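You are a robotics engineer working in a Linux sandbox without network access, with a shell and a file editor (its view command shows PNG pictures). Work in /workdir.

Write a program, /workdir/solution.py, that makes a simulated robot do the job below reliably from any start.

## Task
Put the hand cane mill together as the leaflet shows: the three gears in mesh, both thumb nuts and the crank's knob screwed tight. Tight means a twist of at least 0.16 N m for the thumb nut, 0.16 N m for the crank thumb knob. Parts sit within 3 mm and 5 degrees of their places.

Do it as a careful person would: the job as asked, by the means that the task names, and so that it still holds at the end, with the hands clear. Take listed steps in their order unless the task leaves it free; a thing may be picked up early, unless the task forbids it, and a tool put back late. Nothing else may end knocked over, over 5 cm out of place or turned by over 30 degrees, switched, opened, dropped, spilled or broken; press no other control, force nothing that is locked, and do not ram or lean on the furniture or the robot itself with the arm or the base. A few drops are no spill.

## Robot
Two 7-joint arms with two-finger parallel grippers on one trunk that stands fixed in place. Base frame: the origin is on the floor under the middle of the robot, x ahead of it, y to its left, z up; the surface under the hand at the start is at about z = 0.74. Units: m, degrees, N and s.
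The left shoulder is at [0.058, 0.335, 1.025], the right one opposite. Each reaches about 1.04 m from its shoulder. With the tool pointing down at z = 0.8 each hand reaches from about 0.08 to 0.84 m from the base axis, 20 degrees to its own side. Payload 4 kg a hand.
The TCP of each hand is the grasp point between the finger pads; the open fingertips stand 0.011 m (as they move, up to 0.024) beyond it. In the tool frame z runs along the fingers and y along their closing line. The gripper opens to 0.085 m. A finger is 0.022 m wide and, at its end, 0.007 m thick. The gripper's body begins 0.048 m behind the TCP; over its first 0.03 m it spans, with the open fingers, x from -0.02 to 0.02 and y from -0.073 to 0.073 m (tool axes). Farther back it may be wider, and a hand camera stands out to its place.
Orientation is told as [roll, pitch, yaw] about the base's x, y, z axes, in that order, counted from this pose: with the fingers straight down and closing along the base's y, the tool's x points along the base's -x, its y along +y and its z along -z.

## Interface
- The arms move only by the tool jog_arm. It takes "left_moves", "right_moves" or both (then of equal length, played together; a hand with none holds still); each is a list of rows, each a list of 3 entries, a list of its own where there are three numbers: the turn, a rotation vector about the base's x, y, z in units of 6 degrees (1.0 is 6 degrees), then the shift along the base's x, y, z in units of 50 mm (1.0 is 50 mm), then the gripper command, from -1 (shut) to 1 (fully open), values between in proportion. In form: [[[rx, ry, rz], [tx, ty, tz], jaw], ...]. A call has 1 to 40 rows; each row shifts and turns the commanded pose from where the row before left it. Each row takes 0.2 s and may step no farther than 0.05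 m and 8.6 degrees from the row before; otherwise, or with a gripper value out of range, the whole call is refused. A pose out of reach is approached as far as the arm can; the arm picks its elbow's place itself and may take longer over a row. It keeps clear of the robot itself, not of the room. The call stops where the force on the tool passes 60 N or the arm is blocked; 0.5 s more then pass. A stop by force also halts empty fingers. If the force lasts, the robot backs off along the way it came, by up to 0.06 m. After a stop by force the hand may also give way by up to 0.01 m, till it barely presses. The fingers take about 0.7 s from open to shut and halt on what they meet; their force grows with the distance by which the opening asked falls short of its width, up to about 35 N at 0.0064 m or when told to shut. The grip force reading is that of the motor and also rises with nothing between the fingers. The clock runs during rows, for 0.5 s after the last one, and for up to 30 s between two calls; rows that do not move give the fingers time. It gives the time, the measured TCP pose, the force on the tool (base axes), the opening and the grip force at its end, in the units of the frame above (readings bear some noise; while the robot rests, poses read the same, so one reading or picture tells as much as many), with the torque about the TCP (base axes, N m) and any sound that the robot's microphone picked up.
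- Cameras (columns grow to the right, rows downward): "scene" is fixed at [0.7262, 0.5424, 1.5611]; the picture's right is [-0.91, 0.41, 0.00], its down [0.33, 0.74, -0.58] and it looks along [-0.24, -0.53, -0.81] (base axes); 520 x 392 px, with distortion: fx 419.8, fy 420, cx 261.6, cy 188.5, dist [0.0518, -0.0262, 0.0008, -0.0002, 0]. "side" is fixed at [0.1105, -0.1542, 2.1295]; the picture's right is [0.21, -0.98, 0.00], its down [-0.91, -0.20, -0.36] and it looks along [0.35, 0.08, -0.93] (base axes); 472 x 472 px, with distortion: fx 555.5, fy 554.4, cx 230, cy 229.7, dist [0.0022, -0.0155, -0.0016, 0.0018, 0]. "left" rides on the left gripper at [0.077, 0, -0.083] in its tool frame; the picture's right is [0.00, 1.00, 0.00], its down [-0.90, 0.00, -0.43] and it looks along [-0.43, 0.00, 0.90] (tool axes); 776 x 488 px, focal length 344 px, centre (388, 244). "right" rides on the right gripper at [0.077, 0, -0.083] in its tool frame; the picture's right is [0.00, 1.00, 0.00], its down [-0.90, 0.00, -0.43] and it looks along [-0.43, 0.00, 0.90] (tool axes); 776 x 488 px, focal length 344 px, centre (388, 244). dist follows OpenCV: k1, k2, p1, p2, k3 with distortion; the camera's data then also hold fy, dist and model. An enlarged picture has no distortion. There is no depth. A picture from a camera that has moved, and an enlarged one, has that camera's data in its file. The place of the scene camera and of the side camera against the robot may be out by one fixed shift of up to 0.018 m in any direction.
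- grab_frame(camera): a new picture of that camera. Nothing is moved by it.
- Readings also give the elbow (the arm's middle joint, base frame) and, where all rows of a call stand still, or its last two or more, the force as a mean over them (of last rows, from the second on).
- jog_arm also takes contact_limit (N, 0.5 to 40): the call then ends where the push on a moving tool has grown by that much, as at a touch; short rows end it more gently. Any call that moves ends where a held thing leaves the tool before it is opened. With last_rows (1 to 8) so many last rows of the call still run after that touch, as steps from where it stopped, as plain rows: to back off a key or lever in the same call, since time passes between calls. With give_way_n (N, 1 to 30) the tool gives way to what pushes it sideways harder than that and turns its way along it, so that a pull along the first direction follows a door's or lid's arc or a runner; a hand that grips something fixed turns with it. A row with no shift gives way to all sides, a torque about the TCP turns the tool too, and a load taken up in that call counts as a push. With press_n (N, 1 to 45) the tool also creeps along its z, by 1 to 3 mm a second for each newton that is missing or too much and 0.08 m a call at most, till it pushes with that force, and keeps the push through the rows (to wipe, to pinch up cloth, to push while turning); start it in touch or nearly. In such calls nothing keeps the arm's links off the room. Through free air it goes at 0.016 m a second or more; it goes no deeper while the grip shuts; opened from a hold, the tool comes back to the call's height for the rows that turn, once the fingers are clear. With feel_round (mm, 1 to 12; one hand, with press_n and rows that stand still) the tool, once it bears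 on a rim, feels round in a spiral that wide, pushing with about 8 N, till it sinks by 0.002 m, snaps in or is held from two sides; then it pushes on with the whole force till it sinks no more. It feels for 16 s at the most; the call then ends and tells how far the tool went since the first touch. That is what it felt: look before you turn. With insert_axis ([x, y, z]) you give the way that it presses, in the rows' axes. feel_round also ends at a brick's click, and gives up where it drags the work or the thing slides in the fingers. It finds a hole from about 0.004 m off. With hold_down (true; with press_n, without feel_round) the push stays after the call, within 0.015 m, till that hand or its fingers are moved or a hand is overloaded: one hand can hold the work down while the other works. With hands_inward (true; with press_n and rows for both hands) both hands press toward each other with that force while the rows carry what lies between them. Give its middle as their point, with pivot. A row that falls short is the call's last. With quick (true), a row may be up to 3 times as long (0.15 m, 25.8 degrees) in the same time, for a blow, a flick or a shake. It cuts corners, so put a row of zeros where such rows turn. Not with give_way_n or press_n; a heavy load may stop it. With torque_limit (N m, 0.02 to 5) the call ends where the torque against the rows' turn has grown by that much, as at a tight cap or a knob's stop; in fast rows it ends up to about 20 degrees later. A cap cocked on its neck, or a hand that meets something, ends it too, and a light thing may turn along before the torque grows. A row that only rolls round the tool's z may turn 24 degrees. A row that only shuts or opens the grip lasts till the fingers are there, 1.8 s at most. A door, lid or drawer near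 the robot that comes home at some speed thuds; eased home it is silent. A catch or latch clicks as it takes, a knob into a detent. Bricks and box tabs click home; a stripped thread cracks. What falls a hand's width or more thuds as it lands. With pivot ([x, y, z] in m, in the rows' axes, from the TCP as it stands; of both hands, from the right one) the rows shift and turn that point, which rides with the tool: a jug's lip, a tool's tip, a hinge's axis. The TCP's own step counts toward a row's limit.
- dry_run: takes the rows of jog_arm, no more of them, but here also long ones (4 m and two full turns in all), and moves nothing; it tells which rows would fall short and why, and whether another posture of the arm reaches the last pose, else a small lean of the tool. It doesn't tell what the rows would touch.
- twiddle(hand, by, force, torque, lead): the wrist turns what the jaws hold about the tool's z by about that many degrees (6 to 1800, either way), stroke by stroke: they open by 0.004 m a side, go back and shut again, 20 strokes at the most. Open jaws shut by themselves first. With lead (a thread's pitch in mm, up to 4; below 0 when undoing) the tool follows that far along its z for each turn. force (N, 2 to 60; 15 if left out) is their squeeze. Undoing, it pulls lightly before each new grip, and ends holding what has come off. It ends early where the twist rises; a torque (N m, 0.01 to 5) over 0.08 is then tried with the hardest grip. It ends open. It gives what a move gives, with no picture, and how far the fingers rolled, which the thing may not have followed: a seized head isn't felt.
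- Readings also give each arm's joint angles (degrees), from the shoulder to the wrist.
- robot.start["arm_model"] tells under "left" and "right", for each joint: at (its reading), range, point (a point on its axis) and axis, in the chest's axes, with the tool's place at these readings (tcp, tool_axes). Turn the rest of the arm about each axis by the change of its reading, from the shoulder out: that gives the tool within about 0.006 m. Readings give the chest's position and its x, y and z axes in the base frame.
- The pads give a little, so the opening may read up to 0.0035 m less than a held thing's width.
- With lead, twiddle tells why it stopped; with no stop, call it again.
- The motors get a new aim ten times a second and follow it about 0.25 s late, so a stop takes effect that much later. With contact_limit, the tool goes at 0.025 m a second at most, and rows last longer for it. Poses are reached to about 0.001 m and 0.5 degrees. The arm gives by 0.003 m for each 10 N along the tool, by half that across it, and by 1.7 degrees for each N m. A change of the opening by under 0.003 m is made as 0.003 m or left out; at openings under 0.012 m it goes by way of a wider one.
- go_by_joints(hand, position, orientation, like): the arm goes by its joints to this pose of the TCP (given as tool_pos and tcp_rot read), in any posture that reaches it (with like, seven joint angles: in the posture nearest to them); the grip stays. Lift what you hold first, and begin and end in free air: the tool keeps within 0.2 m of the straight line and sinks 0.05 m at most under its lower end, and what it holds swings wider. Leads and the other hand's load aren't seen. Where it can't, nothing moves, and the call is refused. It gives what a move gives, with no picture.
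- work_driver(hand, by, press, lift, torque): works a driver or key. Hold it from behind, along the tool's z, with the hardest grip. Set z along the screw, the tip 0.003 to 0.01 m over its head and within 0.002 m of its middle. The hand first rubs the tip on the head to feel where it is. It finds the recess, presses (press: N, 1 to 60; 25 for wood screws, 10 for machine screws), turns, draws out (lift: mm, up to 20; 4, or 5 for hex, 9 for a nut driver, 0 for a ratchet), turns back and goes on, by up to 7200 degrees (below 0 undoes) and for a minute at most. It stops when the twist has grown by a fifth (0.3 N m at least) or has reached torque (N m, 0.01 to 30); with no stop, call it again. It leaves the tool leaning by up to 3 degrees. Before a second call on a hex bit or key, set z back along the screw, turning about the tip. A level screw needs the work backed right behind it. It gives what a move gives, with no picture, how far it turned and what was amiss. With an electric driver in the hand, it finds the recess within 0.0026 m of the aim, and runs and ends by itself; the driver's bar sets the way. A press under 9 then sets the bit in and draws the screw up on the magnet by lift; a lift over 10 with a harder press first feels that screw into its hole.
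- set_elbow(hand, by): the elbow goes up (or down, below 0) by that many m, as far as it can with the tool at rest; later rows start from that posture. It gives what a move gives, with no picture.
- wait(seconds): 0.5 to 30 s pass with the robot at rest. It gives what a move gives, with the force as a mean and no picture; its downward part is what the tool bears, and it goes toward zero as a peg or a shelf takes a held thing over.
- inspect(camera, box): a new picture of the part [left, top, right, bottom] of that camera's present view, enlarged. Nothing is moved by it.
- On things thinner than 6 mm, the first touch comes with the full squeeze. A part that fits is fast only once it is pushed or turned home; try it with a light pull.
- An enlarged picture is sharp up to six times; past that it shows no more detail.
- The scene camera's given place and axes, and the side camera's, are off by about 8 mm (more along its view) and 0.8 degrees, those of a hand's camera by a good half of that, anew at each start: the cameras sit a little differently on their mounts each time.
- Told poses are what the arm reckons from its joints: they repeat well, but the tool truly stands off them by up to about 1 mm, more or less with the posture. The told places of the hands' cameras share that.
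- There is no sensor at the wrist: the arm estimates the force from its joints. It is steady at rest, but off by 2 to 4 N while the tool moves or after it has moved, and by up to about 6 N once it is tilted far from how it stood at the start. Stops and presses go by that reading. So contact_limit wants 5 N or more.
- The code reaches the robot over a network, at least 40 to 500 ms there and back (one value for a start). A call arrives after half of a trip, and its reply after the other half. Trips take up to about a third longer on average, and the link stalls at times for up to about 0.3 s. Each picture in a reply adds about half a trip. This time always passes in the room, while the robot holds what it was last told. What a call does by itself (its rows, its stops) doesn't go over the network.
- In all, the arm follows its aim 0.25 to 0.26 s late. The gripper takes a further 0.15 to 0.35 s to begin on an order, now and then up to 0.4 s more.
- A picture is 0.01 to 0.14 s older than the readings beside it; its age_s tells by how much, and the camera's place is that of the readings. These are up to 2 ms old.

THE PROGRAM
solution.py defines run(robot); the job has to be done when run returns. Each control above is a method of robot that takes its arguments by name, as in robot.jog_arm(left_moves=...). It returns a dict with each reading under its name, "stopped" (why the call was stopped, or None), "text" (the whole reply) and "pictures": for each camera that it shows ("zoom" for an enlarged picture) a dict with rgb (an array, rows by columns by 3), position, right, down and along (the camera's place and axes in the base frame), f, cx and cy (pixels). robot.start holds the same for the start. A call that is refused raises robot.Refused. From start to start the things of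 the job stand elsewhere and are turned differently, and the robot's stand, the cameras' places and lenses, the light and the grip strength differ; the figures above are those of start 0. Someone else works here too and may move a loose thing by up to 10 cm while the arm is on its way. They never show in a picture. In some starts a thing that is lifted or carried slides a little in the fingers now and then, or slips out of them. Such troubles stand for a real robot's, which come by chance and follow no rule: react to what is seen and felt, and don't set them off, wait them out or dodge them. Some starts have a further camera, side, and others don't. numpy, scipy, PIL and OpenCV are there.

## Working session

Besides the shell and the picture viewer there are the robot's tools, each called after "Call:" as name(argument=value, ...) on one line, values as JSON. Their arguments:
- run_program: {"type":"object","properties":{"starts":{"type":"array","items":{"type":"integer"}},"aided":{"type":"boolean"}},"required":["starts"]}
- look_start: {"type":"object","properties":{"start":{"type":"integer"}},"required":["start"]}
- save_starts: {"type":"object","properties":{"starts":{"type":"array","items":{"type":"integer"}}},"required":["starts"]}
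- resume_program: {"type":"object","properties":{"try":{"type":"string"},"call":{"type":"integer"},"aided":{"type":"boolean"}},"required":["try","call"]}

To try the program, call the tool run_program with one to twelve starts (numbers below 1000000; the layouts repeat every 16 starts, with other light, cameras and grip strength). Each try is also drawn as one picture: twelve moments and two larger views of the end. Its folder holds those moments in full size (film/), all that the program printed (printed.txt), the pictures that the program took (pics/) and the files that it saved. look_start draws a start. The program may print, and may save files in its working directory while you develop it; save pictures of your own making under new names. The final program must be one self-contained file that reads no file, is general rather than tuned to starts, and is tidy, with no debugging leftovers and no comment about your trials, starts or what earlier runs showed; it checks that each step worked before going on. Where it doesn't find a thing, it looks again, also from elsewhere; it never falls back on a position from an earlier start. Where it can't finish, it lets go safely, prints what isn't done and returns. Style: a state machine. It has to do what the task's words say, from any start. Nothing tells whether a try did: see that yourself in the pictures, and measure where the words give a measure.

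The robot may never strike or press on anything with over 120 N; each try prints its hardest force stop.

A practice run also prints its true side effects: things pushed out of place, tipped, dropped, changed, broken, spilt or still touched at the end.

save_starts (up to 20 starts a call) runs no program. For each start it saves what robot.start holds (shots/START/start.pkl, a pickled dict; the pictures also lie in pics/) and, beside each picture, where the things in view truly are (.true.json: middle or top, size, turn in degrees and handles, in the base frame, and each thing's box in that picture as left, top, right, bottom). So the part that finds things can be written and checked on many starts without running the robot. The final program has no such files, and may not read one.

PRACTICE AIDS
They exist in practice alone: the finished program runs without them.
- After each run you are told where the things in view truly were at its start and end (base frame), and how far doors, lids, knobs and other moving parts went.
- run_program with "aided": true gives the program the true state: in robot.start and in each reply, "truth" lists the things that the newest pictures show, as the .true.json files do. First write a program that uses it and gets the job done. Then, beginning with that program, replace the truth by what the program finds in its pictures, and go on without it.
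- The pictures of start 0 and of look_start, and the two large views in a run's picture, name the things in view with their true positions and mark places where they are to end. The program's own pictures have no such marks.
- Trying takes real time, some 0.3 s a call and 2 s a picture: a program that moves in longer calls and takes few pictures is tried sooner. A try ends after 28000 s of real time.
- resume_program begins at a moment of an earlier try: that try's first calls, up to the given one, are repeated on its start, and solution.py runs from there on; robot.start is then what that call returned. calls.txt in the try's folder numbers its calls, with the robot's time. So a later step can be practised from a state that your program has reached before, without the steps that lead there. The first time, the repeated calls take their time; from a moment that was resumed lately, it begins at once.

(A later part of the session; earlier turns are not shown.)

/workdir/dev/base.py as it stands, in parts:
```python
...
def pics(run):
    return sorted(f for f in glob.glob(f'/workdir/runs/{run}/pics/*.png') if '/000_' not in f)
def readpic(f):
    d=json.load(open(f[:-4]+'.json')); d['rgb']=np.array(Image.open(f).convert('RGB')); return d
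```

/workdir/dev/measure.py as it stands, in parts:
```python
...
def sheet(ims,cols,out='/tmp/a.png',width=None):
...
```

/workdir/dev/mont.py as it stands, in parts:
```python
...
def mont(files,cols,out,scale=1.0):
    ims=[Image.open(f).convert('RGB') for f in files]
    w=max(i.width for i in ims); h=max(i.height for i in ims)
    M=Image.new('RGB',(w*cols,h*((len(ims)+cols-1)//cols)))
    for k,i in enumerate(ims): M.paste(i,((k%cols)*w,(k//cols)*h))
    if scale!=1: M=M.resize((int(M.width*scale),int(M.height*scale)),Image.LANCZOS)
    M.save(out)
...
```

```bash
cd /workdir && cat src/50_survey.py src/60_job.py dev/devlib.py dev/x2.py dev/build.py dev/measure.py dev/mont.py dev/cal005.py
```

```text
# ---------------------------------------------------------------- getting to know the room

TABLE_HEIGHT = 0.74
BASE_HEIGHT = 30 * MM
TALLEST_PART = 150 * MM


def parking_pose(arm):
    return Pose((0.40, 0.47 * arm.side, 1.04), turn_z(180 + 20 * arm.side) @ DOWN)


def park(scene, arm):
    if arm.pose.gap(parking_pose(arm))[0] > 0.03:
        travel(scene, arm, parking_pose(arm))


def go_to_best(scene, arm, tools, costs):
    """Take the cheapest of these tool poses that is free and can be reached."""
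    costs = costs + arm.strain(tools) + 0.04 * angle_between(tools.R[..., 0], arm.pose.R[:, 0])
    things, failures = scene.things(arm.load) + [arm.other.body], 0
    for k in np.argsort(costs)[:min(np.isfinite(costs).sum(), 300)]:
        P = swept(arm.width, [tools[k]])
        if failures < 3 and all(thing.distance(P) > 22 * MM for thing in things):
            try:
                return travel(scene, arm, tools[k])
            except NoWay:
                failures += 1
    raise NoWay(f"the {arm.name} camera finds no place to look from")


def look_down(scene, arm, spot, height=0.33):
    """A whole picture from about straight above a spot."""
    tools = viewpoints(arm, spot, (height, height + 0.05), (0, 15, 30))
    cameras = tools @ arm.eye
    go_to_best(scene, arm, tools, 2 * angle_between(cameras.axis, -UP) + 100 * (cameras.p[:, 2] - spot[2]))
    return arm.look()


def unexplored(base):
    """The scene before the parts are known: nothing may come as low as the tallest of them."""
    scene = Scene(base)
    scene.clutter = [Thing(TABLE, base.raised(TALLEST_PART), 5), Thing(LEAFLET, base @ at_mm(162, 0, -30), 5)]
    return scene


def find_base(arms):
    """Look over the table until the base shows."""
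    left, right = arms
    scene = unexplored(Pose((0.75, 0, TABLE_HEIGHT + BASE_HEIGHT)))
    for arm, x, y in ((right, 0.62, -0.17), (right, 0.70, -0.40), (left, 0.62, 0.20), (right, 0.40, -0.17)):
        park(scene, arm.other)
        view = look_down(scene, arm, np.array([x, y, TABLE_HEIGHT]), 0.42)
        poses = [Pose((x, y, scene.base.p[2]), turn_z(yaw)) for yaw in range(-180, 180, 3)]
        placings = best_placings([EdgeMap(view, 0.4, 2.5 * MM)], BASE, poses, grid_shifts(0.24, 0.005), 3, 0.03)
        fit = max((sight_base(view, pose) for _, pose in placings), key=lambda fit: fit.support)
        DEV.log('base', fit.support, fit.pose.p * 1000, fit.pose.yaw)  #DEV
        if fit.support > 0.4:
            return Pose((*fit.pose.p[:2], scene.base.p[2]), turn_z(fit.pose.yaw))
    raise Trouble("the mill's base is nowhere to be seen")


def calibrate(scene, arm):
    """Learn how the hand's camera truly sits, and return the base as this arm has it."""
    arm.set_jaws(55)
    view = arm.look(arm.pose((0.011, 0, -0.004)), 0.034)
    pads = sight_pads(view, arm.pose, float(arm.read("gripper_width")) / MM)
    anchor = (view, pads.pose, arm.pose) if pads.support > 0.5 else None
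    DEV.log('pads', arm.name, pads.support, arm.pose.local(pads.pose.p) * 1000)  #DEV
    arm.set_jaws(FULL_OPENING)
    target = scene.base.raised(0.02).p
    tools = viewpoints(arm, target, (0.28, 0.33), (0, 15, 30, 45), aside=-6)
    costs, sightings = 150 * np.linalg.norm(tools.p - target, axis=1), []
    for _ in range(6):
        go_to_best(scene, arm, tools, costs)
        view = arm.look(target, 0.115)
        fit = sight_base(view, scene.base)
        costs = costs + 1.5 * np.maximum(35 - angle_between(tools.axis, arm.pose.axis), 0)
        costs = costs + 0.3 * np.maximum(50 - angle_between(tools.R[..., 1], arm.pose.R[:, 1]), 0)
        if fit.support > 0.45:
            sightings.append((view, fit.pose))
        DEV.log('calib view', fit.support, fit.pose.p * 1000, fit.pose.yaw, fit.pose.tilt); DEV.show('calib', view, [(BASE, fit.pose)])  #DEV
        if len(sightings) >= (3 if anchor else 5):
            base, discord = solve_mount(arm.mount, sightings, scene.base, anchor)
            DEV.log('calib', arm.name, 'mount', arm.mount.error.p * 1000, rotvec(arm.mount.error.R), 'base', base.p * 1000, base.yaw, 'discord', discord)  #DEV
            if discord < 3:
                return base
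            arm.mount.error, sightings = Pose(), []
    raise Trouble(f"the {arm.name} camera can't be calibrated")


def survey(scene, arm):
    """Pictures from above of this arm's side of the table."""
    views = []
    for k, y in enumerate((0, -0.22, -0.44) if arm.side < 0 else (0.22, 0.44)):
        for x in (-0.24, -0.04, 0.16)[::1 if k % 2 else -1]:
            views.append(look_down(scene, arm, scene.base((x, y, -BASE_HEIGHT))))
    return views


# ---------------------------------------------------------------- the job

class State(enum.Enum):
    EXPLORE = enum.auto()
    CHOOSE = enum.auto()
    TAKE = enum.auto()
    CARRY = enum.auto()
    PASS = enum.auto()
    AIM = enum.auto()
    INSERT = enum.auto()
    RELEASE = enum.auto()
    CHECK = enum.auto()
    FINISH = enum.auto()
    END = enum.auto()


class Job:
    """The state machine: each state's method does one thing and returns the next state."""

    def __init__(self, robot):
        self.link = Link(robot)
        self.arms = left, right = Arm(self.link, "left"), Arm(self.link, "right")
        left.other, right.other = right, left
        self.scene = self.step = self.planner = self.taking = self.placing = None
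        self.arm = self.part = self.width = None

    def run(self, state=State.EXPLORE):
        while state is not State.END:
            DEV.enter(self, state)  #DEV
            try:
                state = getattr(self, state.name.lower())()
            except Trouble as trouble:
                DEV.log('TROUBLE', trouble)  #DEV
                state = State.END

    def explore(self):
        base, self.views = find_base(self.arms), []
        for arm in self.arms[::-1]:
            scene = unexplored(base)
            park(scene, arm.other)
            seen = calibrate(scene, arm)
            base = seen if arm.side < 0 else base
            self.views += survey(unexplored(base), arm)
        self.scene = Scene(base)
        DEV.parts(self)  #DEV
        return State.CHOOSE

    def choose(self):
        done = [part.step for part in self.scene.seated()]
        self.step = next((step for step in STEPS if not any(step is other for other in done)), None)
        if self.step is None:
            return State.FINISH
        self.planner = Planner(self.scene, self.step, self.scene.base @ self.step.seat)
        self.taking = self.planner.best_taking(self.arms, self.scene.loose(self.step.kind))
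        if self.taking is None:
            raise Trouble(f"no grip is found for the {self.step.kind.name}")
        self.arm, self.part = self.taking.arm, self.taking.part
        DEV.log('plan', self.step.kind.name, self.arm.name, 'cost', self.taking.cost, 'width', self.taking.grip.width, 'lean', angle_between((self.part.pose @ self.taking.grip.tool).axis, -UP), 'at', self.part.pose.p * 1000)  #DEV
        return State.TAKE

    def grasp(self, arm, grip):
        """Come to the part, look at it closely and pinch it."""
        part = self.part
        arm.opening = grip.width + 2 * SIDE_ROOM
        arm.set_jaws(arm.opening)
        travel(self.scene, arm, (part.pose @ grip.tool).backed(STANDOFF))
        view = arm.look(part.middle, part.shape.radius * 1.2 + 8 * MM)
        fit = refit(part, [view], self.scene.occluders(part))
        DEV.log('refit', fit.support, (fit.pose.p - part.pose.p) * 1000, rotvec(fit.pose.R @ part.pose.R.T)); DEV.show('take', view, [(part.shape, fit.pose)])  #DEV
        if fit.support < 0.4:
            raise Trouble(f"the {part.kind.name} is not where it was")
        part.pose = fit.pose
        tool = part.pose @ grip.tool
        arm.move(tool.backed(35 * MM))
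        arm.settle(tool.backed(35 * MM), tool.backed(35 * MM).p, 0.6 * MM, 2)
        touched = arm.feel(tool, 10)
        DEV.log('at grip', touched, tool.local(arm.pose.p) * 1000, arm.read('ft_force'))  #DEV
        arm.set_jaws(0)
        DEV.log('shut', arm.read('gripper_width') * 1000, arm.read('grip_force'), tool.local(arm.pose.p) * 1000, arm.read('ft_force'))  #DEV
        if not -4.5 < arm.width - grip.width < 2.5:
            raise Trouble(f"the {part.kind.name} is not between the fingers")
        self.width = grip.width
        arm.load = part
        arm.hold = (grip.hold @ grip.tool).inverse().inverse() @ arm.pose.inverse() @ part.pose
        arm.hold.p[1] = grip.hold.p[1]

    def take(self):
        arm = self.arm
        park(self.scene, arm.other)
        self.grasp(arm, self.taking.grip)
        arm.move(arm.pose.raised(30 * MM), 0.015)
        DEV.log('lifted', arm.read('gripper_width') * 1000, arm.read('ft_force'))  #DEV
        self.look_at_load()
        return State.CARRY

    def look_at_load(self):
        arm, part = self.arm, self.part
        view = arm.look(part.middle, part.shape.radius * 1.15 + 3 * MM)
        fit = refit_held(part, arm.pose, view)
        DEV.log('hold', fit.support, (fit.pose.p - part.pose.p) @ arm.pose.R * 1000, rotvec(fit.pose.R @ part.pose.R.T) @ arm.pose.R); DEV.show('hold', view, [(part.shape, fit.pose)])  #DEV
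        if fit.support > 0.35:
            part.pose, arm.hold = fit.pose, arm.pose.inverse() @ fit.pose

    def carry(self):
        arm = self.arm
        self.placing = self.planner.placing(arm, self.part, arm.hold, self.width)
        DEV.log('placing', self.placing.cost, self.placing.drop * 1000)  #DEV
        if self.placing is NOWHERE:
            return State.PASS
        travel(self.scene, arm, self.placing.tool.raised(self.step.entry * MM + HOVER))
        DEV.joints(arm)  #DEV
        return State.AIM

    def aim(self):
        arm, step = self.arm, self.step
        self.look_at_load()
        view = arm.look((self.scene.base @ step.seat).raised(step.entry * MM / 2).p, 0.07)
        fit = fit_pose(self.scene.mill(), self.scene.base, [view], stiffness(2, 0.03), 2.0,
                       [(self.part.shape, self.part.pose)])
        DEV.log('mill', fit.support, (fit.pose.p - self.scene.base.p) * 1000); DEV.show('mill', view, [(self.scene.mill(), fit.pose)], [(self.part.shape, self.part.pose)])  #DEV
        planner = Planner(self.scene, step, self.scene.base @ step.seat)
        self.placing = planner.placing(arm, self.part, arm.hold, self.width, near=arm.pose)
        if self.placing is NOWHERE:
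            raise Trouble("the part can't be seated as it is held")
        self.goal = self.placing.tool.shifted(fit.pose.p - self.scene.base.p)
        return State.INSERT

    def insert(self):
        arm, step = self.arm, self.step
        low = self.goal.raised(self.placing.drop - (0 if self.placing.drop else 1.5 * MM))
        offsets = [np.zeros(3)] + [turn_z(a)[:, 0] * r * MM for r in (0.7, 1.4) for a in range(0, 360, 60)]
        for offset in offsets:
            above = self.goal.raised((step.entry + 3) * MM).shifted(offset)
            arm.move(above, 0.015)
            arm.settle(above, (above @ arm.hold).p, 0.35 * MM)
            before = arm.read('ft_force')  #DEV
            DEV.log('above', ((arm.pose @ arm.hold).p - (above @ arm.hold).p) * 1000, before)  #DEV
            touched = arm.feel(arm.pose.raised(low.p[2] - arm.pose.p[2]), 8)
            left = arm.pose.p[2] - self.goal.p[2]
            DEV.log('down', touched, offset * 1000, 'left', left * 1000, 'xy', (arm.pose.p - self.goal.p)[:2] * 1000, 'force', arm.read('ft_force') - before)  #DEV
            if left < self.placing.drop + 2.5 * MM:
                return State.RELEASE
        raise Trouble("the part won't go in")

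    def release(self):
        arm = self.arm
        arm.load = None
        arm.set_jaws(self.width + 2 * LETTING_GO + 1)
        arm.move(arm.pose.backed(STANDOFF), 0.02)
        return State.CHECK

    def check(self):
        arm, part = self.arm, self.part
        seat = self.scene.base @ self.step.seat
        part.pose = seat.spun(Pose(R=seat.R.T @ part.pose.R).yaw)
        view = arm.look(part.middle, part.shape.radius * 1.2 + 25 * MM)
        mill = fit_pose(self.scene.mill(), self.scene.base, [view], stiffness(2, 0.03), 2.0, [(part.shape, part.pose)])
        shift = mill.pose.p - self.scene.base.p
        fit = fit_pose(part.shape, part.pose.shifted(shift), [view], stiffness((0.3, 0.3, 3), (1, 1, 5)), 2.0, self.scene.occluders(part))
        DEV.log('check', mill.support, fit.support, (fit.pose.p - shift - seat.p) * 1000, fit.pose.tilt, fit.pose.yaw); DEV.show('check', view, [(part.shape, fit.pose)], self.scene.occluders(part))  #DEV
        part.step = self.step
        return State.CHOOSE

    def finish(self):
        for arm in self.arms:
            park(self.scene, arm)
        return State.END


def run(robot):
    Job(robot).run()
# ---- development aids
import pickle, time
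class Dev:
    def __init__(s): s.f=None; s.n=0; s.t=0; s.calls=0; s.t0=time.process_time(); s.truth={}
    def log(s,*a):
        if s.f is None: s.f=open('log.txt','w')
        def f(x):
            if isinstance(x,(float,np.floating)): return '%.2f'%x
            if isinstance(x,np.ndarray): return '['+' '.join('%.2f'%v for v in x.ravel())+']'
            return str(x)
        s.f.write('%d %.0fs '%(s.calls,s.t)+' '.join(map(f,a))+'\n'); s.f.flush()
    def called(s,control,arguments,reply):
        s.calls+=1; s.t=reply.get('t',s.t)
        for t in reply.get('truth',[]): s.truth[t['name'],tuple(t['centre'])]=t
        if reply.get('stopped'): s.log('   stopped',control,str(reply['stopped'])[:200])
        if control=='dry_run' and any('fall short' in k for k in reply): s.log('   dry',reply['text'][:400].replace('\n',' | '))
    def show(s,tag,view,items,others=()):
        im=view.rgb.copy()
        for shape,pose in items:
            for u in view.project(pose(view.visible_edges(shape,pose,others)[0])):
                cv2.circle(im,(int(round(u[0]*8)),int(round(u[1]*8))),5,(255,0,255),-1,cv2.LINE_AA,3)
        cv2.putText(im,'%d %s'%(s.calls,tag),(4,22),0,.75,(255,255,0),2)
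        cv2.imwrite('o%04d_%s.jpg'%(s.calls,tag.replace(' ','_')),im[...,::-1],[1,85])
    def joints(s,arm):
        sp,sw,b,r=arm.posture(arm.pose); s.log('   joints',arm.name,arm.read('joint angles'),'model spare',sp*1000,'swivel',sw,'bend',b,'roll',r*arm.side)
DEV=Dev()


def _enter(job,state):
    DEV.log('==',state.name,'cpu %.0f'%(time.process_time()-DEV.t0))
    if state.name in('CHOOSE','AIM','TIGHTEN') and job.scene: DEV.save(job,state)
    if state.name=='CHOOSE' and job.scene and len(job.scene.seated())>=DEV.stop: raise SystemExit
def _save(job,state):
    P=lambda p: None if p is None else (p.p,p.R)
    idx=lambda st: None if st is None else [k for k,x in enumerate(STEPS) if x is st][0]
    d=dict(state=state.name,base=P(job.scene.base),parts=[(p.kind.name,P(p.pose),idx(p.step)) for p in job.scene.parts],
      arms=[dict(mount=P(a.mount.error),opening=a.opening,load=None if a.load is None else job.scene.parts.index(a.load),hold=P(a.hold)) for a in job.arms],
      step=idx(job.step),arm=job.arm and job.arms.index(job.arm),part=job.part and (job.scene.parts.index(job.part) if job.part in job.scene.parts else None),width=job.width,reading={k:v for k,v in job.link.reading.items() if k not in('pictures','truth','text')},
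      clutter=[(t.shape is LEAFLET,P(t.pose)) for t in job.scene.clutter])
    pickle.dump(d,open('s%04d.pkl'%DEV.calls,'wb'))
def _parts(job):
    sc=job.scene; sc.clutter=[Thing(LEAFLET,sc.base@at_mm(162,0,-30),5)]; K={k.name:k for k in KINDS}
    pickle.dump(dict(views=[(cv2.imencode('.png',v.rgb)[1],v.told.p,v.told.R,v.f,v.centre,v.mount.error.p,v.mount.error.R,v.blockers[0][1].p,v.blockers[0][1].R) for v in job.views],base=(sc.base.p,sc.base.R),truth=list(DEV.truth.values())),open('survey.pkl','wb'))
    for t in DEV.truth.values():
        k=K[t['name']]; yaw=t['yaw']+{'mill bridge':90,'mill crank':90}.get(k.name,0); R=turn_z(yaw)
        if t['tilt']>5: DEV.log('odd',t['name'],t['tilt'])
        sc.parts.append(Part(k,Pose(np.array(t['centre'])-R@k.shape.middle,R)))
    DEV.log('parts',len(sc.parts))
DEV.enter,DEV.save,DEV.parts,DEV.stop=_enter,_save,_parts,99


def run(robot):
    DEV.stop=10
    try: Job(robot).run()
    except SystemExit: pass
import sys,glob,os
final='final' in sys.argv[1:]
out=''
for f in sorted(glob.glob('/workdir/src/*.py')):
    t=open(f).read()
    if final: t=''.join(l for l in t.splitlines(True) if not l.rstrip().endswith('#DEV'))
    out+=t
    if f.endswith('00_header.py') and not final: out+=open('/workdir/dev/devlib.py').read()
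for a in sys.argv[1:]:
    if a.endswith('.py'): out+='\n\n'+open(a).read()
open('/workdir/solution.py','w').write(out.rstrip()+'\n'); compile(out,'solution.py','exec'); print(out.count('\n'),'lines')
import collections,builtins
from base import *
import base
_g={}
pass
for f in sorted(glob.glob('/workdir/src/[0-4]*.py')): exec(compile(open(f).read(),f,'exec'),_g)
globals().update({k:v for k,v in _g.items() if not k.startswith('__')})
_orig=Shape.count
def frozen(builder,params,seq=None):
    rec=[]
    def count(self,l):
        n=_orig(self,l) if seq is None else seq[len(rec)]
        rec.append(n); return n
    Shape.count=count
    try: s=builder(**params)
    finally: Shape.count=_orig
    return s,rec
def bundle(builder,params,free,bodies,start=2.0,end=0.1,cam=False,perview=False,known=None,verbose=True,ps=3):
    """bodies: list of [pose,views]; returns params"""
    params=dict(params); known=stiffness(20,10) if known is None else known
    priors=[b[0] for b in bodies]; p0=dict(params)
    mounts=list({id(v.mount):v.mount for b in bodies for v in b[1]}.values()) if cam else []
    allv=[v for b in bodies for v in b[1]] if perview else []
    for v in allv:
        if not hasattr(v,'told0'): v.told0=v.told
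    nb=6*len(bodies); nf=len(free); n=nb+nf+6*len(mounts)+6*len(allv)
    for tol in np.repeat(stages(start,end),3):
        s,seq=frozen(builder,params)
        ds=[frozen(builder,{**params,k:params[k]+0.01},seq)[0] for k in free]
        H=np.zeros((n,n)); g=np.zeros(n); stat=[]
        for bi,(pose,views) in enumerate(bodies):
            H[6*bi:6*bi+6,6*bi:6*bi+6]+=known; g[6*bi:6*bi+6]-=known@difference(pose,priors[bi])
            for v in views:
                m=Matches(v,s,pose,2.5*tol)
                if not m.count: continue
                r,w=m.residuals(pose,tol); J=np.zeros((m.count,n)); Jp=m.pose_jacobian(pose); J[:,6*bi:6*bi+6]=Jp
                eye=pose.local(v.camera.p); P0=s.edges(eye)[0]
                from scipy.spatial import cKDTree
                idx=cKDTree(P0).query(m.points)[1]
                for k,d in enumerate(ds):
                    P1=d.edges(eye)[0]
                    if len(P1)==len(P0): J[:,nb+k]=(((P1-P0)[idx]@pose.R.T)*Jp[:,:3]).sum(1)/0.01
                if cam: k=nb+nf+6*mounts.index(v.mount); J[:,k:k+6]=m.camera_jacobian(pose)
                if perview: k=nb+nf+6*len(mounts)+6*allv.index(v); J[:,k:k+6]=m.camera_jacobian(pose)
                W=J.T*(w/m.noise(tol)**2); H+=W@J; g+=W@r; stat.append(w.mean())
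        for k,name in enumerate(free): H[nb+k,nb+k]+=1/ps**2; g[nb+k]-=(params[name]-p0[name])/ps**2
        for i,mt in enumerate(mounts):
            k=nb+nf+6*i; K=stiffness(5,0.6); H[k:k+6,k:k+6]+=K; g[k:k+6]-=K@difference(mt.error,Pose())
        for i,v in enumerate(allv):
            k=nb+nf+6*len(mounts)+6*i; K=stiffness(0.3,0.05); H[k:k+6,k:k+6]+=K; g[k:k+6]-=K@difference(v.told0.inverse()@v.told,Pose())
        x=np.linalg.solve(H,g)
        for bi,b in enumerate(bodies): b[0]=nudged(b[0],x[6*bi:6*bi+6])
        for k,name in enumerate(free): params[name]+=x[nb+k]
        for i,mt in enumerate(mounts): k=nb+nf+6*i; mt.error=mt.error@nudged(Pose(),x[k:k+6])
        for i,v in enumerate(allv): k=nb+nf+6*len(mounts)+6*i; v.told=v.told@nudged(Pose(),x[k:k+6])
    sd=np.sqrt(np.diag(np.linalg.inv(H)))
    if verbose:
        print(' '.join(f'{k}={params[k]:.2f}({sd[nb+i]:.2f})' for i,k in enumerate(free)))
        print('support',np.round(stat,2))
        for b in bodies: print('pose',b[0].p*1000,'yaw %.2f tilt %.2f'%(b[0].yaw,b[0].tilt))
        for mt in mounts: print('mount',mt.error.p*1000,rotvec(mt.error.R))
    return params
def overlay(view,items,scale=1,crop=False,others=()):
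    im=cv2.resize(view.rgb,None,fx=scale,fy=scale,interpolation=cv2.INTER_CUBIC).copy(); U=[]
    for s,pose in items:
        P,T=view.visible_edges(s,pose,others)
        uv=(view.project(pose(P))+0.5)*scale-0.5; U.append(uv)
        for u in uv: cv2.circle(im,(int(round(u[0]*8)),int(round(u[1]*8))),6,(255,0,255),-1,cv2.LINE_AA,3)
    if crop and sum(map(len,U)):
        U=np.vstack(U); a=np.maximum(U.min(0)-25,0).astype(int); b=(U.max(0)+25).astype(int); im=im[a[1]:b[1],a[0]:b[0]]
    return im
def sheet(ims,cols,out='/tmp/a.png',width=None):
    rows=[]
    for i in range(0,len(ims),cols):
        r=ims[i:i+cols]; h=max(x.shape[0] for x in r)
        rows.append(np.hstack([np.pad(x,((0,h-x.shape[0]),(0,2),(0,0))) for x in r]))
    w=max(r.shape[1] for r in rows)
    M=np.vstack([np.pad(r,((0,2),(0,w-r.shape[1]),(0,0))) for r in rows])
    if width and M.shape[1]>width: M=cv2.resize(M,None,fx=width/M.shape[1],fy=width/M.shape[1],interpolation=cv2.INTER_AREA)
    Image.fromarray(M).save(out)
import sys,glob
from PIL import Image
def mont(files,cols,out,scale=1.0):
    ims=[Image.open(f).convert('RGB') for f in files]
    w=max(i.width for i in ims); h=max(i.height for i in ims)
    M=Image.new('RGB',(w*cols,h*((len(ims)+cols-1)//cols)))
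    for k,i in enumerate(ims): M.paste(i,((k%cols)*w,(k//cols)*h))
    if scale!=1: M=M.resize((int(M.width*scale),int(M.height*scale)),Image.LANCZOS)
    M.save(out)
if __name__=='__main__':
    import os; os.path.exists('/tmp/a.png') and os.remove('/tmp/a.png')
    d,cols,scale=sys.argv[1],int(sys.argv[2]),float(sys.argv[3])
    al=sorted(f for f in glob.glob(d+'/pics/*.png') if '/000_' not in f); fs=[al[int(n)] for n in sys.argv[4:]]
    mont(fs,cols,'/tmp/a.png',scale)
from measure import *
def calib(n):
    run=f'005_start{n}'; P=pics(run); T=pickle.load(open(f'/workdir/runs/{run}/truth.pkl','rb'))
    g=[t for t in T if t['name']=='cane guide'][0]['centre']; guess=Pose([g[0]+.01,g[1]-.2,.77])
    M={'right':Mount(),'left':Mount()}; rel=[]
    for h,idx in (('right',range(9,13)),('left',range(19,22))):
        for k in idx:
            v=View(readpic(P[k]),M[h]); rel.append((h,v.told,v.camera.inverse()@sight_base(v,guess).pose))
    noise=np.repeat([.4*MM,np.radians(.12)],3); spread=np.tile(np.repeat([5*MM,np.radians(.6)],3),2)
    def un(x): return {'right':nudged(Pose(),x[:6]),'left':nudged(Pose(),x[6:12])},Pose([x[12],x[13],.7697],turn_z(x[14]))
    def res(x):
        e,b=un(x); return np.concatenate([difference(t@e[h]@s,b)/noise for h,t,s in rel]+[x[:12]/spread])
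    r=least_squares(res,np.r_[np.zeros(12),guess.p[:2],0],loss='soft_l1',x_scale='jac'); e,b=un(r.x)
    return {h:(e[h].p,e[h].R) for h in e},(b.p,b.R)
def load005(n):
    C=pickle.load(open('/workdir/dev/cal005.pkl','rb'))[n]; M={}
    for h in C[0]: M[h]=Mount(); M[h].error=Pose(*C[0][h])
    V=[View(readpic(f),M['right' if k<13 else 'left']) for k,f in enumerate(pics(f'005_start{n}'))]
    return V,Pose(*C[1]),pickle.load(open(f'/workdir/runs/005_start{n}/truth.pkl','rb'))
if __name__=='__main__':
    pickle.dump({n:calib(n) for n in (1,2,3,6,7,9,11,12,13,14)},open('cal005.pkl','wb'))
```

View /workdir/start0/pics/000_scene.png

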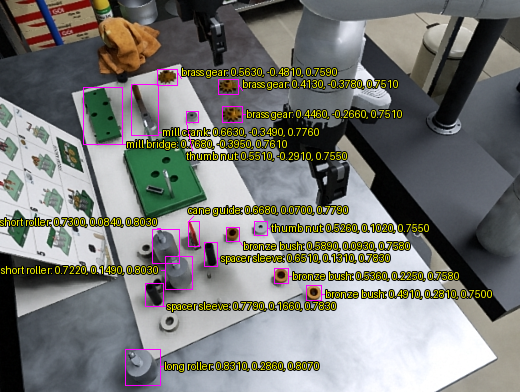

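View /workdir/start0/pics/000_right.png

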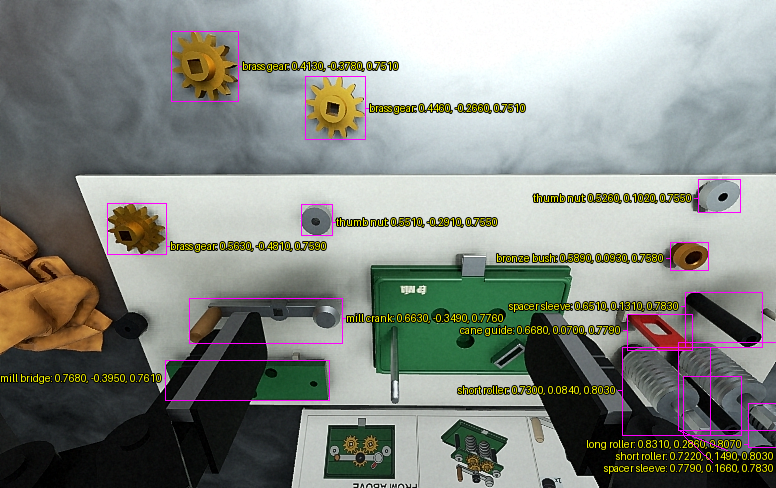

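```bash
cd /workdir && for s in 15 4 0; do echo "--- $s"; sed -n '/CHOOSE/,$p' runs/008_start$s/log.txt | cut -c1-190 | head -60; ls runs/008_start$s | tr '\n' ' '; done
```

```text
--- 15
77 117s == CHOOSE cpu 5
77 117s plan cane guide left cost 13.19 width 6 lean 10.00 at [668.00 120.00 748.00]
77 117s == TAKE cpu 6
81 126s refit 0.89 [-0.62 -2.53 1.10] [-2.63 -0.02 -0.06]
84 131s at grip False [0.21 0.36 -0.42] [0.70 -3.10 2.90]
85 132s shut 5.90 [32.90] [0.23 0.36 -0.52] [0.70 -3.10 3.00]
86 134s lifted 5.90 [-0.30 -3.40 0.60]
87 134s hold 0.83 [1.21 0.12 2.19] [-0.30 2.64 0.48]
87 134s == CARRY cpu 6
87 134s placing 18.18 0.00
89 140s    joints left [23.30 68.90 -27.20 25.80 24.60 80.60 6.00] model spare 14.87 swivel 8.63 bend 81.24 roll 9.82
89 140s == AIM cpu 6
90 140s hold 0.77 [1.23 0.37 -2.82] [-1.05 -1.94 0.63]
91 140s mill 0.63 [0.17 -0.51 1.04]
91 140s == INSERT cpu 6
96 146s above [-0.59 0.33 0.25] [-0.20 -2.10 1.70]
97 147s    stopped jog_arm stopped in row 3 (left hand): the force on the tool changed by as much as was asked; the commanded pose now lies on the row's line, as far along as the tool got
97 147s down True [0.00 0.00 0.00] left 10.46 xy [-0.86 -0.27] force [-0.20 -0.20 0.60]
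102 152s above [0.11 -0.37 -0.25] [-0.50 -1.70 0.20]
103 154s    stopped jog_arm stopped in row 3 (left hand): the force on the tool changed by as much as was asked; the commanded pose now lies on the row's line, as far along as the tool got
103 154s down True [0.70 0.00 0.00] left 10.46 xy [-0.26 -0.27] force [-0.10 -0.10 1.60]
108 159s above [-0.55 0.19 1.15] [0.00 -3.10 0.20]
109 160s    stopped jog_arm stopped in row 4 (left hand): the force on the tool changed by as much as was asked; the commanded pose now lies on the row's line, as far along as the tool got
109 160s down True [0.35 0.61 0.00] left 10.26 xy [-0.66 0.63] force [1.20 1.10 1.60]
112 163s above [-0.01 0.01 -0.36] [0.40 -1.50 1.10]
113 165s    stopped jog_arm stopped in row 3 (left hand): the force on the tool changed by as much as was asked; the commanded pose now lies on the row's line, as far along as the tool got
113 165s down True [-0.35 0.61 0.00] left 10.26 xy [-0.46 -0.07] force [0.80 0.20 0.10]
118 171s above [-0.39 0.16 0.46] [-0.20 -1.80 1.30]
119 173s    stopped jog_arm stopped in row 3 (left hand): the force on the tool changed by as much as was asked; the commanded pose now lies on the row's line, as far along as the tool got
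119 173s down True [-0.70 0.00 0.00] left 10.46 xy [-1.16 -0.27] force [-1.20 0.90 1.10]
124 178s above [0.16 -0.26 0.26] [-1.90 -1.30 1.40]
125 179s    stopped jog_arm stopped in row 3 (left hand): the force on the tool changed by as much as was asked; the commanded pose now lies on the row's line, as far along as the tool got
125 179s down True [-0.35 -0.61 0.00] left 10.26 xy [0.04 -0.77] force [0.80 0.10 1.80]
126 180s above [-0.34 -0.06 -0.44] [-0.80 -1.10 1.40]
127 182s    stopped jog_arm stopped in row 3 (left hand): the force on the tool changed by as much as was asked; the commanded pose now lies on the row's line, as far along as the tool got
127 182s down True [0.35 -0.61 0.00] left 10.06 xy [0.14 -0.97] force [-0.20 -0.30 0.40]
132 187s above [-0.49 0.46 0.96] [-1.10 -1.80 0.90]
133 188s    stopped jog_arm stopped in row 3 (left hand): the force on the tool changed by as much as was asked; the commanded pose now lies on the row's line, as far along as the tool got
133 188s down True [1.40 0.00 0.00] left 11.76 xy [1.04 0.53] force [-0.40 0.00 2.20]
138 193s above [0.31 -0.96 -0.14] [-1.30 -2.20 1.50]
139 195s    stopped jog_arm stopped in row 3 (left hand): the force on the tool changed by as much as was asked; the commanded pose now lies on the row's line, as far along as the tool got
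139 195s down True [0.70 1.21 0.00] left 11.66 xy [1.24 0.53] force [0.90 0.00 -0.30]
144 200s above [-0.06 0.26 0.26] [0.80 -3.50 1.40]
145 201s    stopped jog_arm stopped in row 3 (left hand): the force on the tool changed by as much as was asked; the commanded pose now lies on the row's line, as far along as the tool got
145 201s down True [-0.70 1.21 0.00] left 10.26 xy [-1.06 0.63] force [0.10 0.90 1.60]
147 203s above [-0.17 0.22 -0.95] [0.00 -2.80 1.80]
148 205s    stopped jog_arm stopped in row 3 (left hand): the force on the tool changed by as much as was asked; the commanded pose now lies on the row's line, as far along as the tool got
148 205s down True [-1.40 0.00 0.00] left 10.16 xy [-1.06 -0.17] force [0.30 0.10 1.60]
153 210s above [-0.77 -0.37 -0.45] [0.70 -1.60 1.80]
154 211s    stopped jog_arm stopped in row 3 (left hand): the force on the tool changed by as much as was asked; the commanded pose now lies on the row's line, as far along as the tool got
154 211s down True [-0.70 -1.21 0.00] left 10.06 xy [-0.46 -1.37] force [0.00 1.60 0.90]
159 216s above [0.03 0.33 0.15] [0.20 -1.10 1.60]
160 218s    stopped jog_arm stopped in row 3 (left hand): the force on the tool changed by as much as was asked; the commanded pose now lies on the row's line, as far along as the tool got
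160 218s down True [0.70 -1.21 0.00] left 9.76 xy [0.44 -1.97] force [0.80 0.00 -0.30]
160 218s TROUBLE the part won't go in
calls.txt film film.png log.txt o0012_calib.jpg o0015_calib.jpg o0018_calib.jpg o0053_calib.jpg o0056_calib.jpg o0059_calib.jpg o0081_take.jpg o0087_hold.jpg o0090_hold.jpg o0091_mill.jpg pics printed.txt s0077.pkl s0089.pkl solution.py survey.pkl --- 4
77 116s == CHOOSE cpu 5
77 116s plan cane guide right cost 3.58 width 6 lean 0.00 at [618.00 20.00 748.00]
77 116s == TAKE cpu 6
83 129s refit 0.93 [-1.14 0.14 0.21] [0.10 -0.01 0.19]
86 134s at grip False [-0.22 0.16 0.70] [0.00 0.10 -0.30]
87 136s shut 6.10 [36.30] [-0.22 0.36 0.70] [0.70 0.10 0.20]
88 137s lifted 6.10 [-0.10 -1.20 -0.90]
89 137s hold 0.85 [-0.97 -0.02 0.65] [-0.50 -0.73 -1.20]
89 137s == CARRY cpu 7
89 137s placing 2.39 0.00
92 148s    joints right [12.50 52.90 -14.30 58.70 12.70 68.70 -67.20] model spare 91.73 swivel 11.77 bend 68.87 roll -67.32
92 148s == AIM cpu 7
93 148s hold 0.82 [0.49 0.81 1.03] [0.57 -0.19 0.59]
94 148s mill 0.68 [0.32 -0.31 -0.65]
94 148s == INSERT cpu 7
99 154s above [0.49 0.94 -0.25] [-0.10 0.50 -0.80]
100 155s down False [0.00 0.00 0.00] left -0.56 xy [-0.12 0.58] force [-0.50 -0.70 0.80]
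100 155s == RELEASE cpu 7
102 158s == CHECK cpu 7
103 158s check 0.71 0.78 [0.85 0.33 1.29] 0.93 139.22
103 158s == CHOOSE cpu 7
103 158s plan bronze bush right cost 6.17 width 28 lean 0.00 at [337.00 132.00 740.25]
103 158s == TAKE cpu 15
107 174s refit 0.89 [-0.73 0.27 0.12] [-0.07 0.18 2.53]
110 179s at grip False [-0.96 0.62 -0.62] [-0.60 0.10 -1.40]
111 180s shut 28.10 [37.60] [-0.73 0.64 -0.72] [-0.80 0.00 -1.40]
112 182s lifted 28.10 [0.10 -0.50 -2.00]
113 182s hold 0.77 [-0.09 -0.91 0.62] [0.10 0.09 -0.08]
113 182s == CARRY cpu 15
113 182s placing 6.20 5.00
115 189s    joints right [1.00 48.90 -20.40 78.90 18.60 55.20 -40.20] model spare 164.36 swivel 13.40 bend 54.53 roll -37.12
115 189s == AIM cpu 16
116 189s hold 0.86 [0.24 1.49 -0.46] [0.13 -0.27 2.54]
117 189s mill 0.70 [0.35 -0.01 -0.20]
117 189s == INSERT cpu 16
122 195s above [-0.19 1.03 -0.35] [0.30 -0.20 -1.30]
123 196s down False [0.00 0.00 0.00] left 5.26 xy [0.19 0.54] force [-1.20 0.20 0.80]
123 196s == RELEASE cpu 16
125 200s == CHECK cpu 16
126 200s check 0.80 0.84 [-0.03 0.39 -0.54] 0.45 -44.47
126 200s == CHOOSE cpu 16
126 200s plan bronze bush right cost 5.24 width 28 lean 0.00 at [507.00 -41.00 748.25]
126 200s == TAKE cpu 24
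130 214s refit 0.93 [-0.62 0.31 -0.03] [-0.03 0.04 3.22]
134 220s at grip False [0.18 0.11 0.14] [-1.60 0.50 -1.20]
135 221s shut 27.40 [37.80] [0.50 0.49 -0.16] [-1.50 -0.20 -1.50]
136 222s lifted 27.40 [-0.20 -0.90 -1.80]
137 222s hold 0.85 [-0.10 -0.62 0.67] [0.25 -0.13 0.02]
137 222s == CARRY cpu 24
137 222s placing 5.29 5.00
139 227s    joints right [3.20 52.80 -30.00 74.60 27.90 59.30 -7.10] model spare 147.88 swivel 13.02 bend 56.49 roll 2.30
139 227s == AIM cpu 24
140 227s hold 0.86 [0.28 0.56 -0.69] [0.12 -0.11 -0.30]
141 227s mill 0.69 [0.77 0.21 -0.01]
141 227s == INSERT cpu 24
143 230s above [-0.15 -0.13 0.41] [0.60 -0.40 -0.80]
144 231s    stopped jog_arm stopped in row 2 (right hand): the force on the tool changed by as much as was asked; the commanded pose now lies on the row's line, as far along as the tool got
144 231s down True [0.00 0.00 0.00] left 9.71 xy [0.19 -0.09] force [-0.30 0.90 -0.10]
149 236s above [-0.56 -0.13 0.61] [0.00 -0.50 -0.50]
150 238s    stopped jog_arm stopped in row 3 (right hand): the force on the tool changed by as much as was asked; the commanded pose now lies on the row's line, as far along as the tool got
calls.txt film film.png log.txt o0012_calib.jpg o0015_calib.jpg o0018_calib.jpg o0053_calib.jpg o0056_calib.jpg o0059_calib.jpg o0083_take.jpg o0089_hold.jpg o0093_hold.jpg o0094_mill.jpg o0103_check.jpg o0107_take.jpg o0113_hold.jpg o0116_hold.jpg o0117_mill.jpg o0126_check.jpg o0130_take.jpg o0137_hold.jpg o0140_hold.jpg o0141_mill.jpg pics printed.txt s0077.pkl s0092.pkl s0103.pkl s0115.pkl s0126.pkl s0139.pkl solution.py survey.pkl --- 0
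77 128s == CHOOSE cpu 5
77 128s plan cane guide right cost 38.98 width 6 lean 22.00 at [668.00 70.00 748.00]
77 128s == TAKE cpu 6
83 143s refit 0.95 [-0.93 -1.53 -0.14] [0.23 0.01 -0.04]
85 148s at grip False [1.24 0.93 0.65] [-1.10 -0.80 -1.20]
86 149s shut 6.00 [33.80] [1.17 0.93 0.29] [-1.00 -0.70 -1.10]
87 151s lifted 6.00 [-0.70 -0.60 -2.30]
88 151s hold 0.71 [-0.65 -0.21 0.26] [-0.62 -0.36 -0.68]
88 151s == CARRY cpu 6
88 151s placing 16.54 0.00
91 162s    joints right [25.90 56.90 -11.80 54.70 34.70 65.70 -87.30] model spare 77.70 swivel 34.24 bend 66.33 roll -87.09
91 162s == AIM cpu 6
92 162s hold 0.74 [3.22 -0.09 0.62] [-0.69 0.07 1.79]
93 162s mill 0.75 [1.71 0.18 0.78]
93 162s TROUBLE the part can't be seated as it is held
calls.txt film film.png log.txt o0012_calib.jpg o0015_calib.jpg o0018_calib.jpg o0053_calib.jpg o0056_calib.jpg o0059_calib.jpg o0083_take.jpg o0088_hold.jpg o0092_hold.jpg o0093_mill.jpg pics printed.txt s0077.pkl s0091.pkl solution.py survey.pkl 
```

```bash
cd /workdir && cat > dev/ov.py <<'E'
import sys,glob,os
from mont import mont
# usage: ov.py run cols scale pattern...
run,cols,scale=sys.argv[1],int(sys.argv[2]),float(sys.argv[3]); fs=[]
for p in sys.argv[4:]:
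    r=run
    if ':' in p: r,p=p.split(':')
    fs+=sorted(glob.glob(f'/workdir/runs/{r}/o*{p}*.jpg'))
os.path.exists('/tmp/a.png') and os.remove('/tmp/a.png')
print(len(fs)); mont(fs,cols,'/tmp/a.png',scale)
E
cd dev && python3 ov.py 008_start15 2 1 0087 0090 0091 008_start0:0092 008_start0:0093 008_start4:0140
```

```text
6
```

View /tmp/a.png

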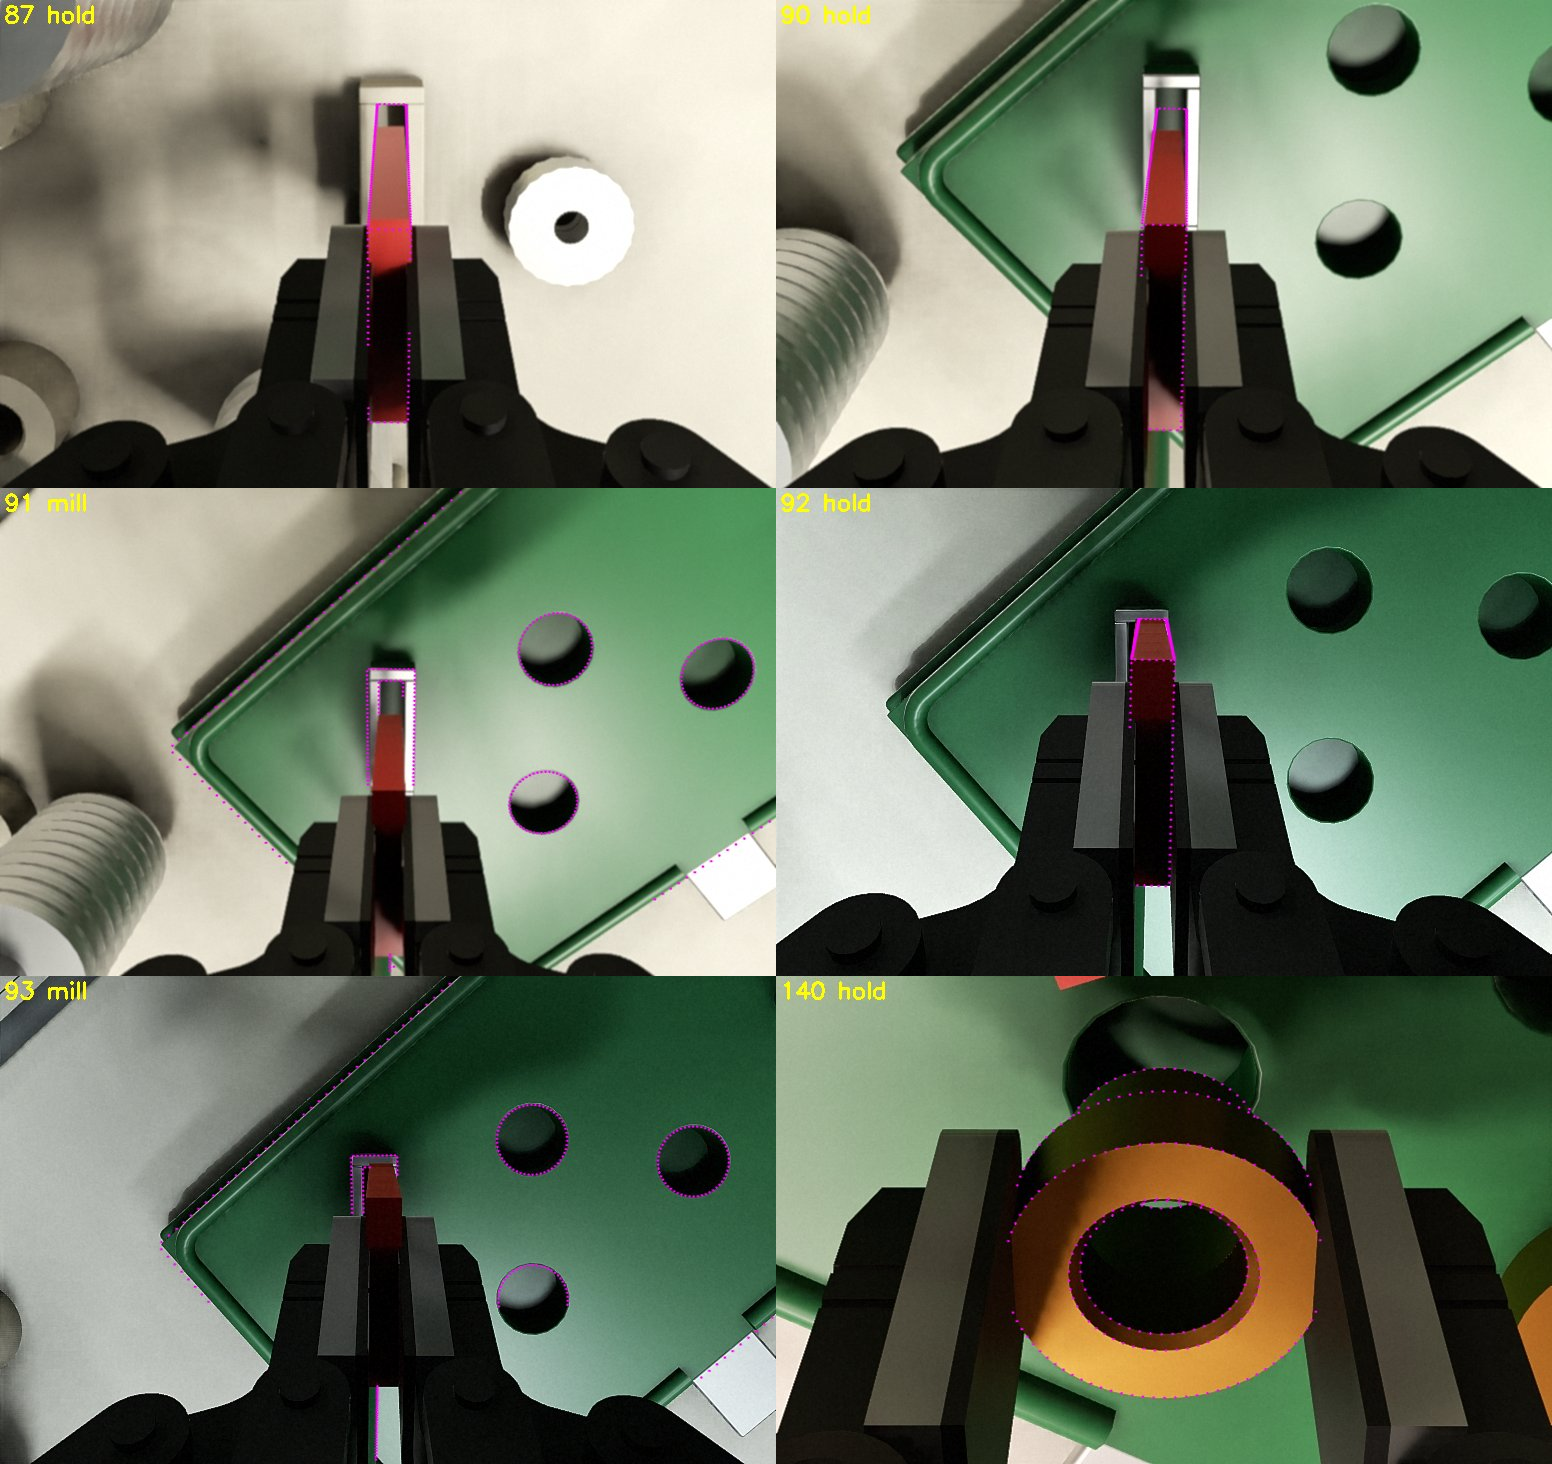

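```bash
cd /workdir && cat dev/base.py; ls runs/008_start4/pics | tail -30 | tr '\n' ' '; cat runs/008_start4/pics/$(ls runs/008_start4/pics | grep json | tail -1); echo; sed -n 108,120p runs/008_start4/calls.txt | cut -c1-220
```

```text
import sys,os,glob,json,functools,itertools,pickle
import numpy as np, cv2
from scipy.spatial.transform import Rotation
from PIL import Image
np.set_printoptions(precision=4,suppress=True,linewidth=160)
def load(*prefixes):
    g={}
    exec("import functools,itertools,enum,dataclasses,numpy as np,cv2\nfrom scipy.spatial.transform import Rotation\nfrom scipy import ndimage",g)
    for f in sorted(glob.glob('/workdir/src/*.py')):
        if not prefixes or os.path.basename(f)[:2] in prefixes: exec(compile(open(f).read(),f,'exec'),g)
    return g
def pics(run):
    return sorted(f for f in glob.glob(f'/workdir/runs/{run}/pics/*.png') if '/000_' not in f)
def readpic(f):
    d=json.load(open(f[:-4]+'.json')); d['rgb']=np.array(Image.open(f).convert('RGB')); return d
094_left.json 094_left.png 101_zoom.json 101_zoom.png 108_zoom.json 108_zoom.png 114_zoom.json 114_zoom.png 115_zoom.json 115_zoom.png 125_zoom.json 125_zoom.png 130_zoom.json 130_zoom.png 137_zoom.json 137_zoom.png 141_zoom.json 141_zoom.png 142_zoom.json 142_zoom.png 152_zoom.json 152_zoom.png 157_zoom.json 157_zoom.png 164_zoom.json 164_zoom.png 168_zoom.json 168_zoom.png 169_zoom.json 169_zoom.png {"position": [0.6748, -0.1108, 0.9001], "right": [0.5028, -0.8644, 0.0039], "down": [-0.7839, -0.4541, 0.4233], "along": [-0.3641, -0.216, -0.9059], "f": 521.8, "cx": 383.6, "cy": 187.0, "age_s": 0.026}
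108 175.8 s jog_arm
109 176.8 s jog_arm
110 178.9 s jog_arm
111 180.3 s jog_arm
112 181.9 s jog_arm
113 182.1 s inspect
114 182.9 s dry_run
115 189.4 s jog_arm
116 189.7 s inspect
117 190.1 s inspect
118 191.4 s jog_arm
119 192.3 s jog_arm
120 193.3 s jog_arm
```

```bash
cd /workdir/dev && cat > t20.py <<'E'
from measure import *
P=pics('008_start4')
def warp(f,F=1100,c=(388,130)):
    d=readpic(f); s=F/d['f']
    M=np.array([[s,0,c[0]-s*(d['cx']-.5)],[0,s,c[1]-s*(d['cy']-.5)]])
    return cv2.warpAffine(d['rgb'],M,(776,488),flags=cv2.INTER_CUBIC),d
names=['137','141','164','168']
W=[warp([p for p in P if os.path.basename(p).startswith(n)][0]) for n in names]
for w,d in W: print({k:v for k,v in d.items() if k!='rgb'})
g=[cv2.cvtColor(w,cv2.COLOR_RGB2GRAY).astype(np.float32)**.5*16 for w,_ in W]
sheet([np.dstack([g[0],g[1],g[1]]).astype(np.uint8),np.dstack([g[2],g[3],g[3]]).astype(np.uint8)],2)
E
python3 t20.py
```

```text
{'position': [0.3644, 0.2025, 0.8876], 'right': [0.9316, -0.3634, -0.0076], 'down': [-0.3251, -0.8423, 0.4299], 'along': [-0.1627, -0.398, -0.9028], 'f': 1326.0, 'cx': 375.3, 'cy': -39.0, 'age_s': 0.022}
{'position': [0.682, -0.2324, 0.9003], 'right': [-0.2538, -0.9673, -0.0035], 'down': [-0.8746, 0.2279, 0.4281], 'along': [-0.4132, 0.1117, -0.9037], 'f': 1332.3, 'cx': 384.5, 'cy': -37.2, 'age_s': 0.028}
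{'position': [0.5558, 0.0165, 0.8954], 'right': [0.7675, -0.641, -0.0029], 'down': [-0.5789, -0.6951, 0.4264], 'along': [-0.2753, -0.3257, -0.9046], 'f': 1322.9, 'cx': 374.9, 'cy': -53.2, 'age_s': 0.026}
{'position': [0.6747, -0.1108, 0.8997], 'right': [0.5029, -0.8643, 0.0039], 'down': [-0.7838, -0.4541, 0.4234], 'along': [-0.3642, -0.216, -0.9059], 'f': 1331.3, 'cx': 381.0, 'cy': -51.2, 'age_s': 0.022}
```

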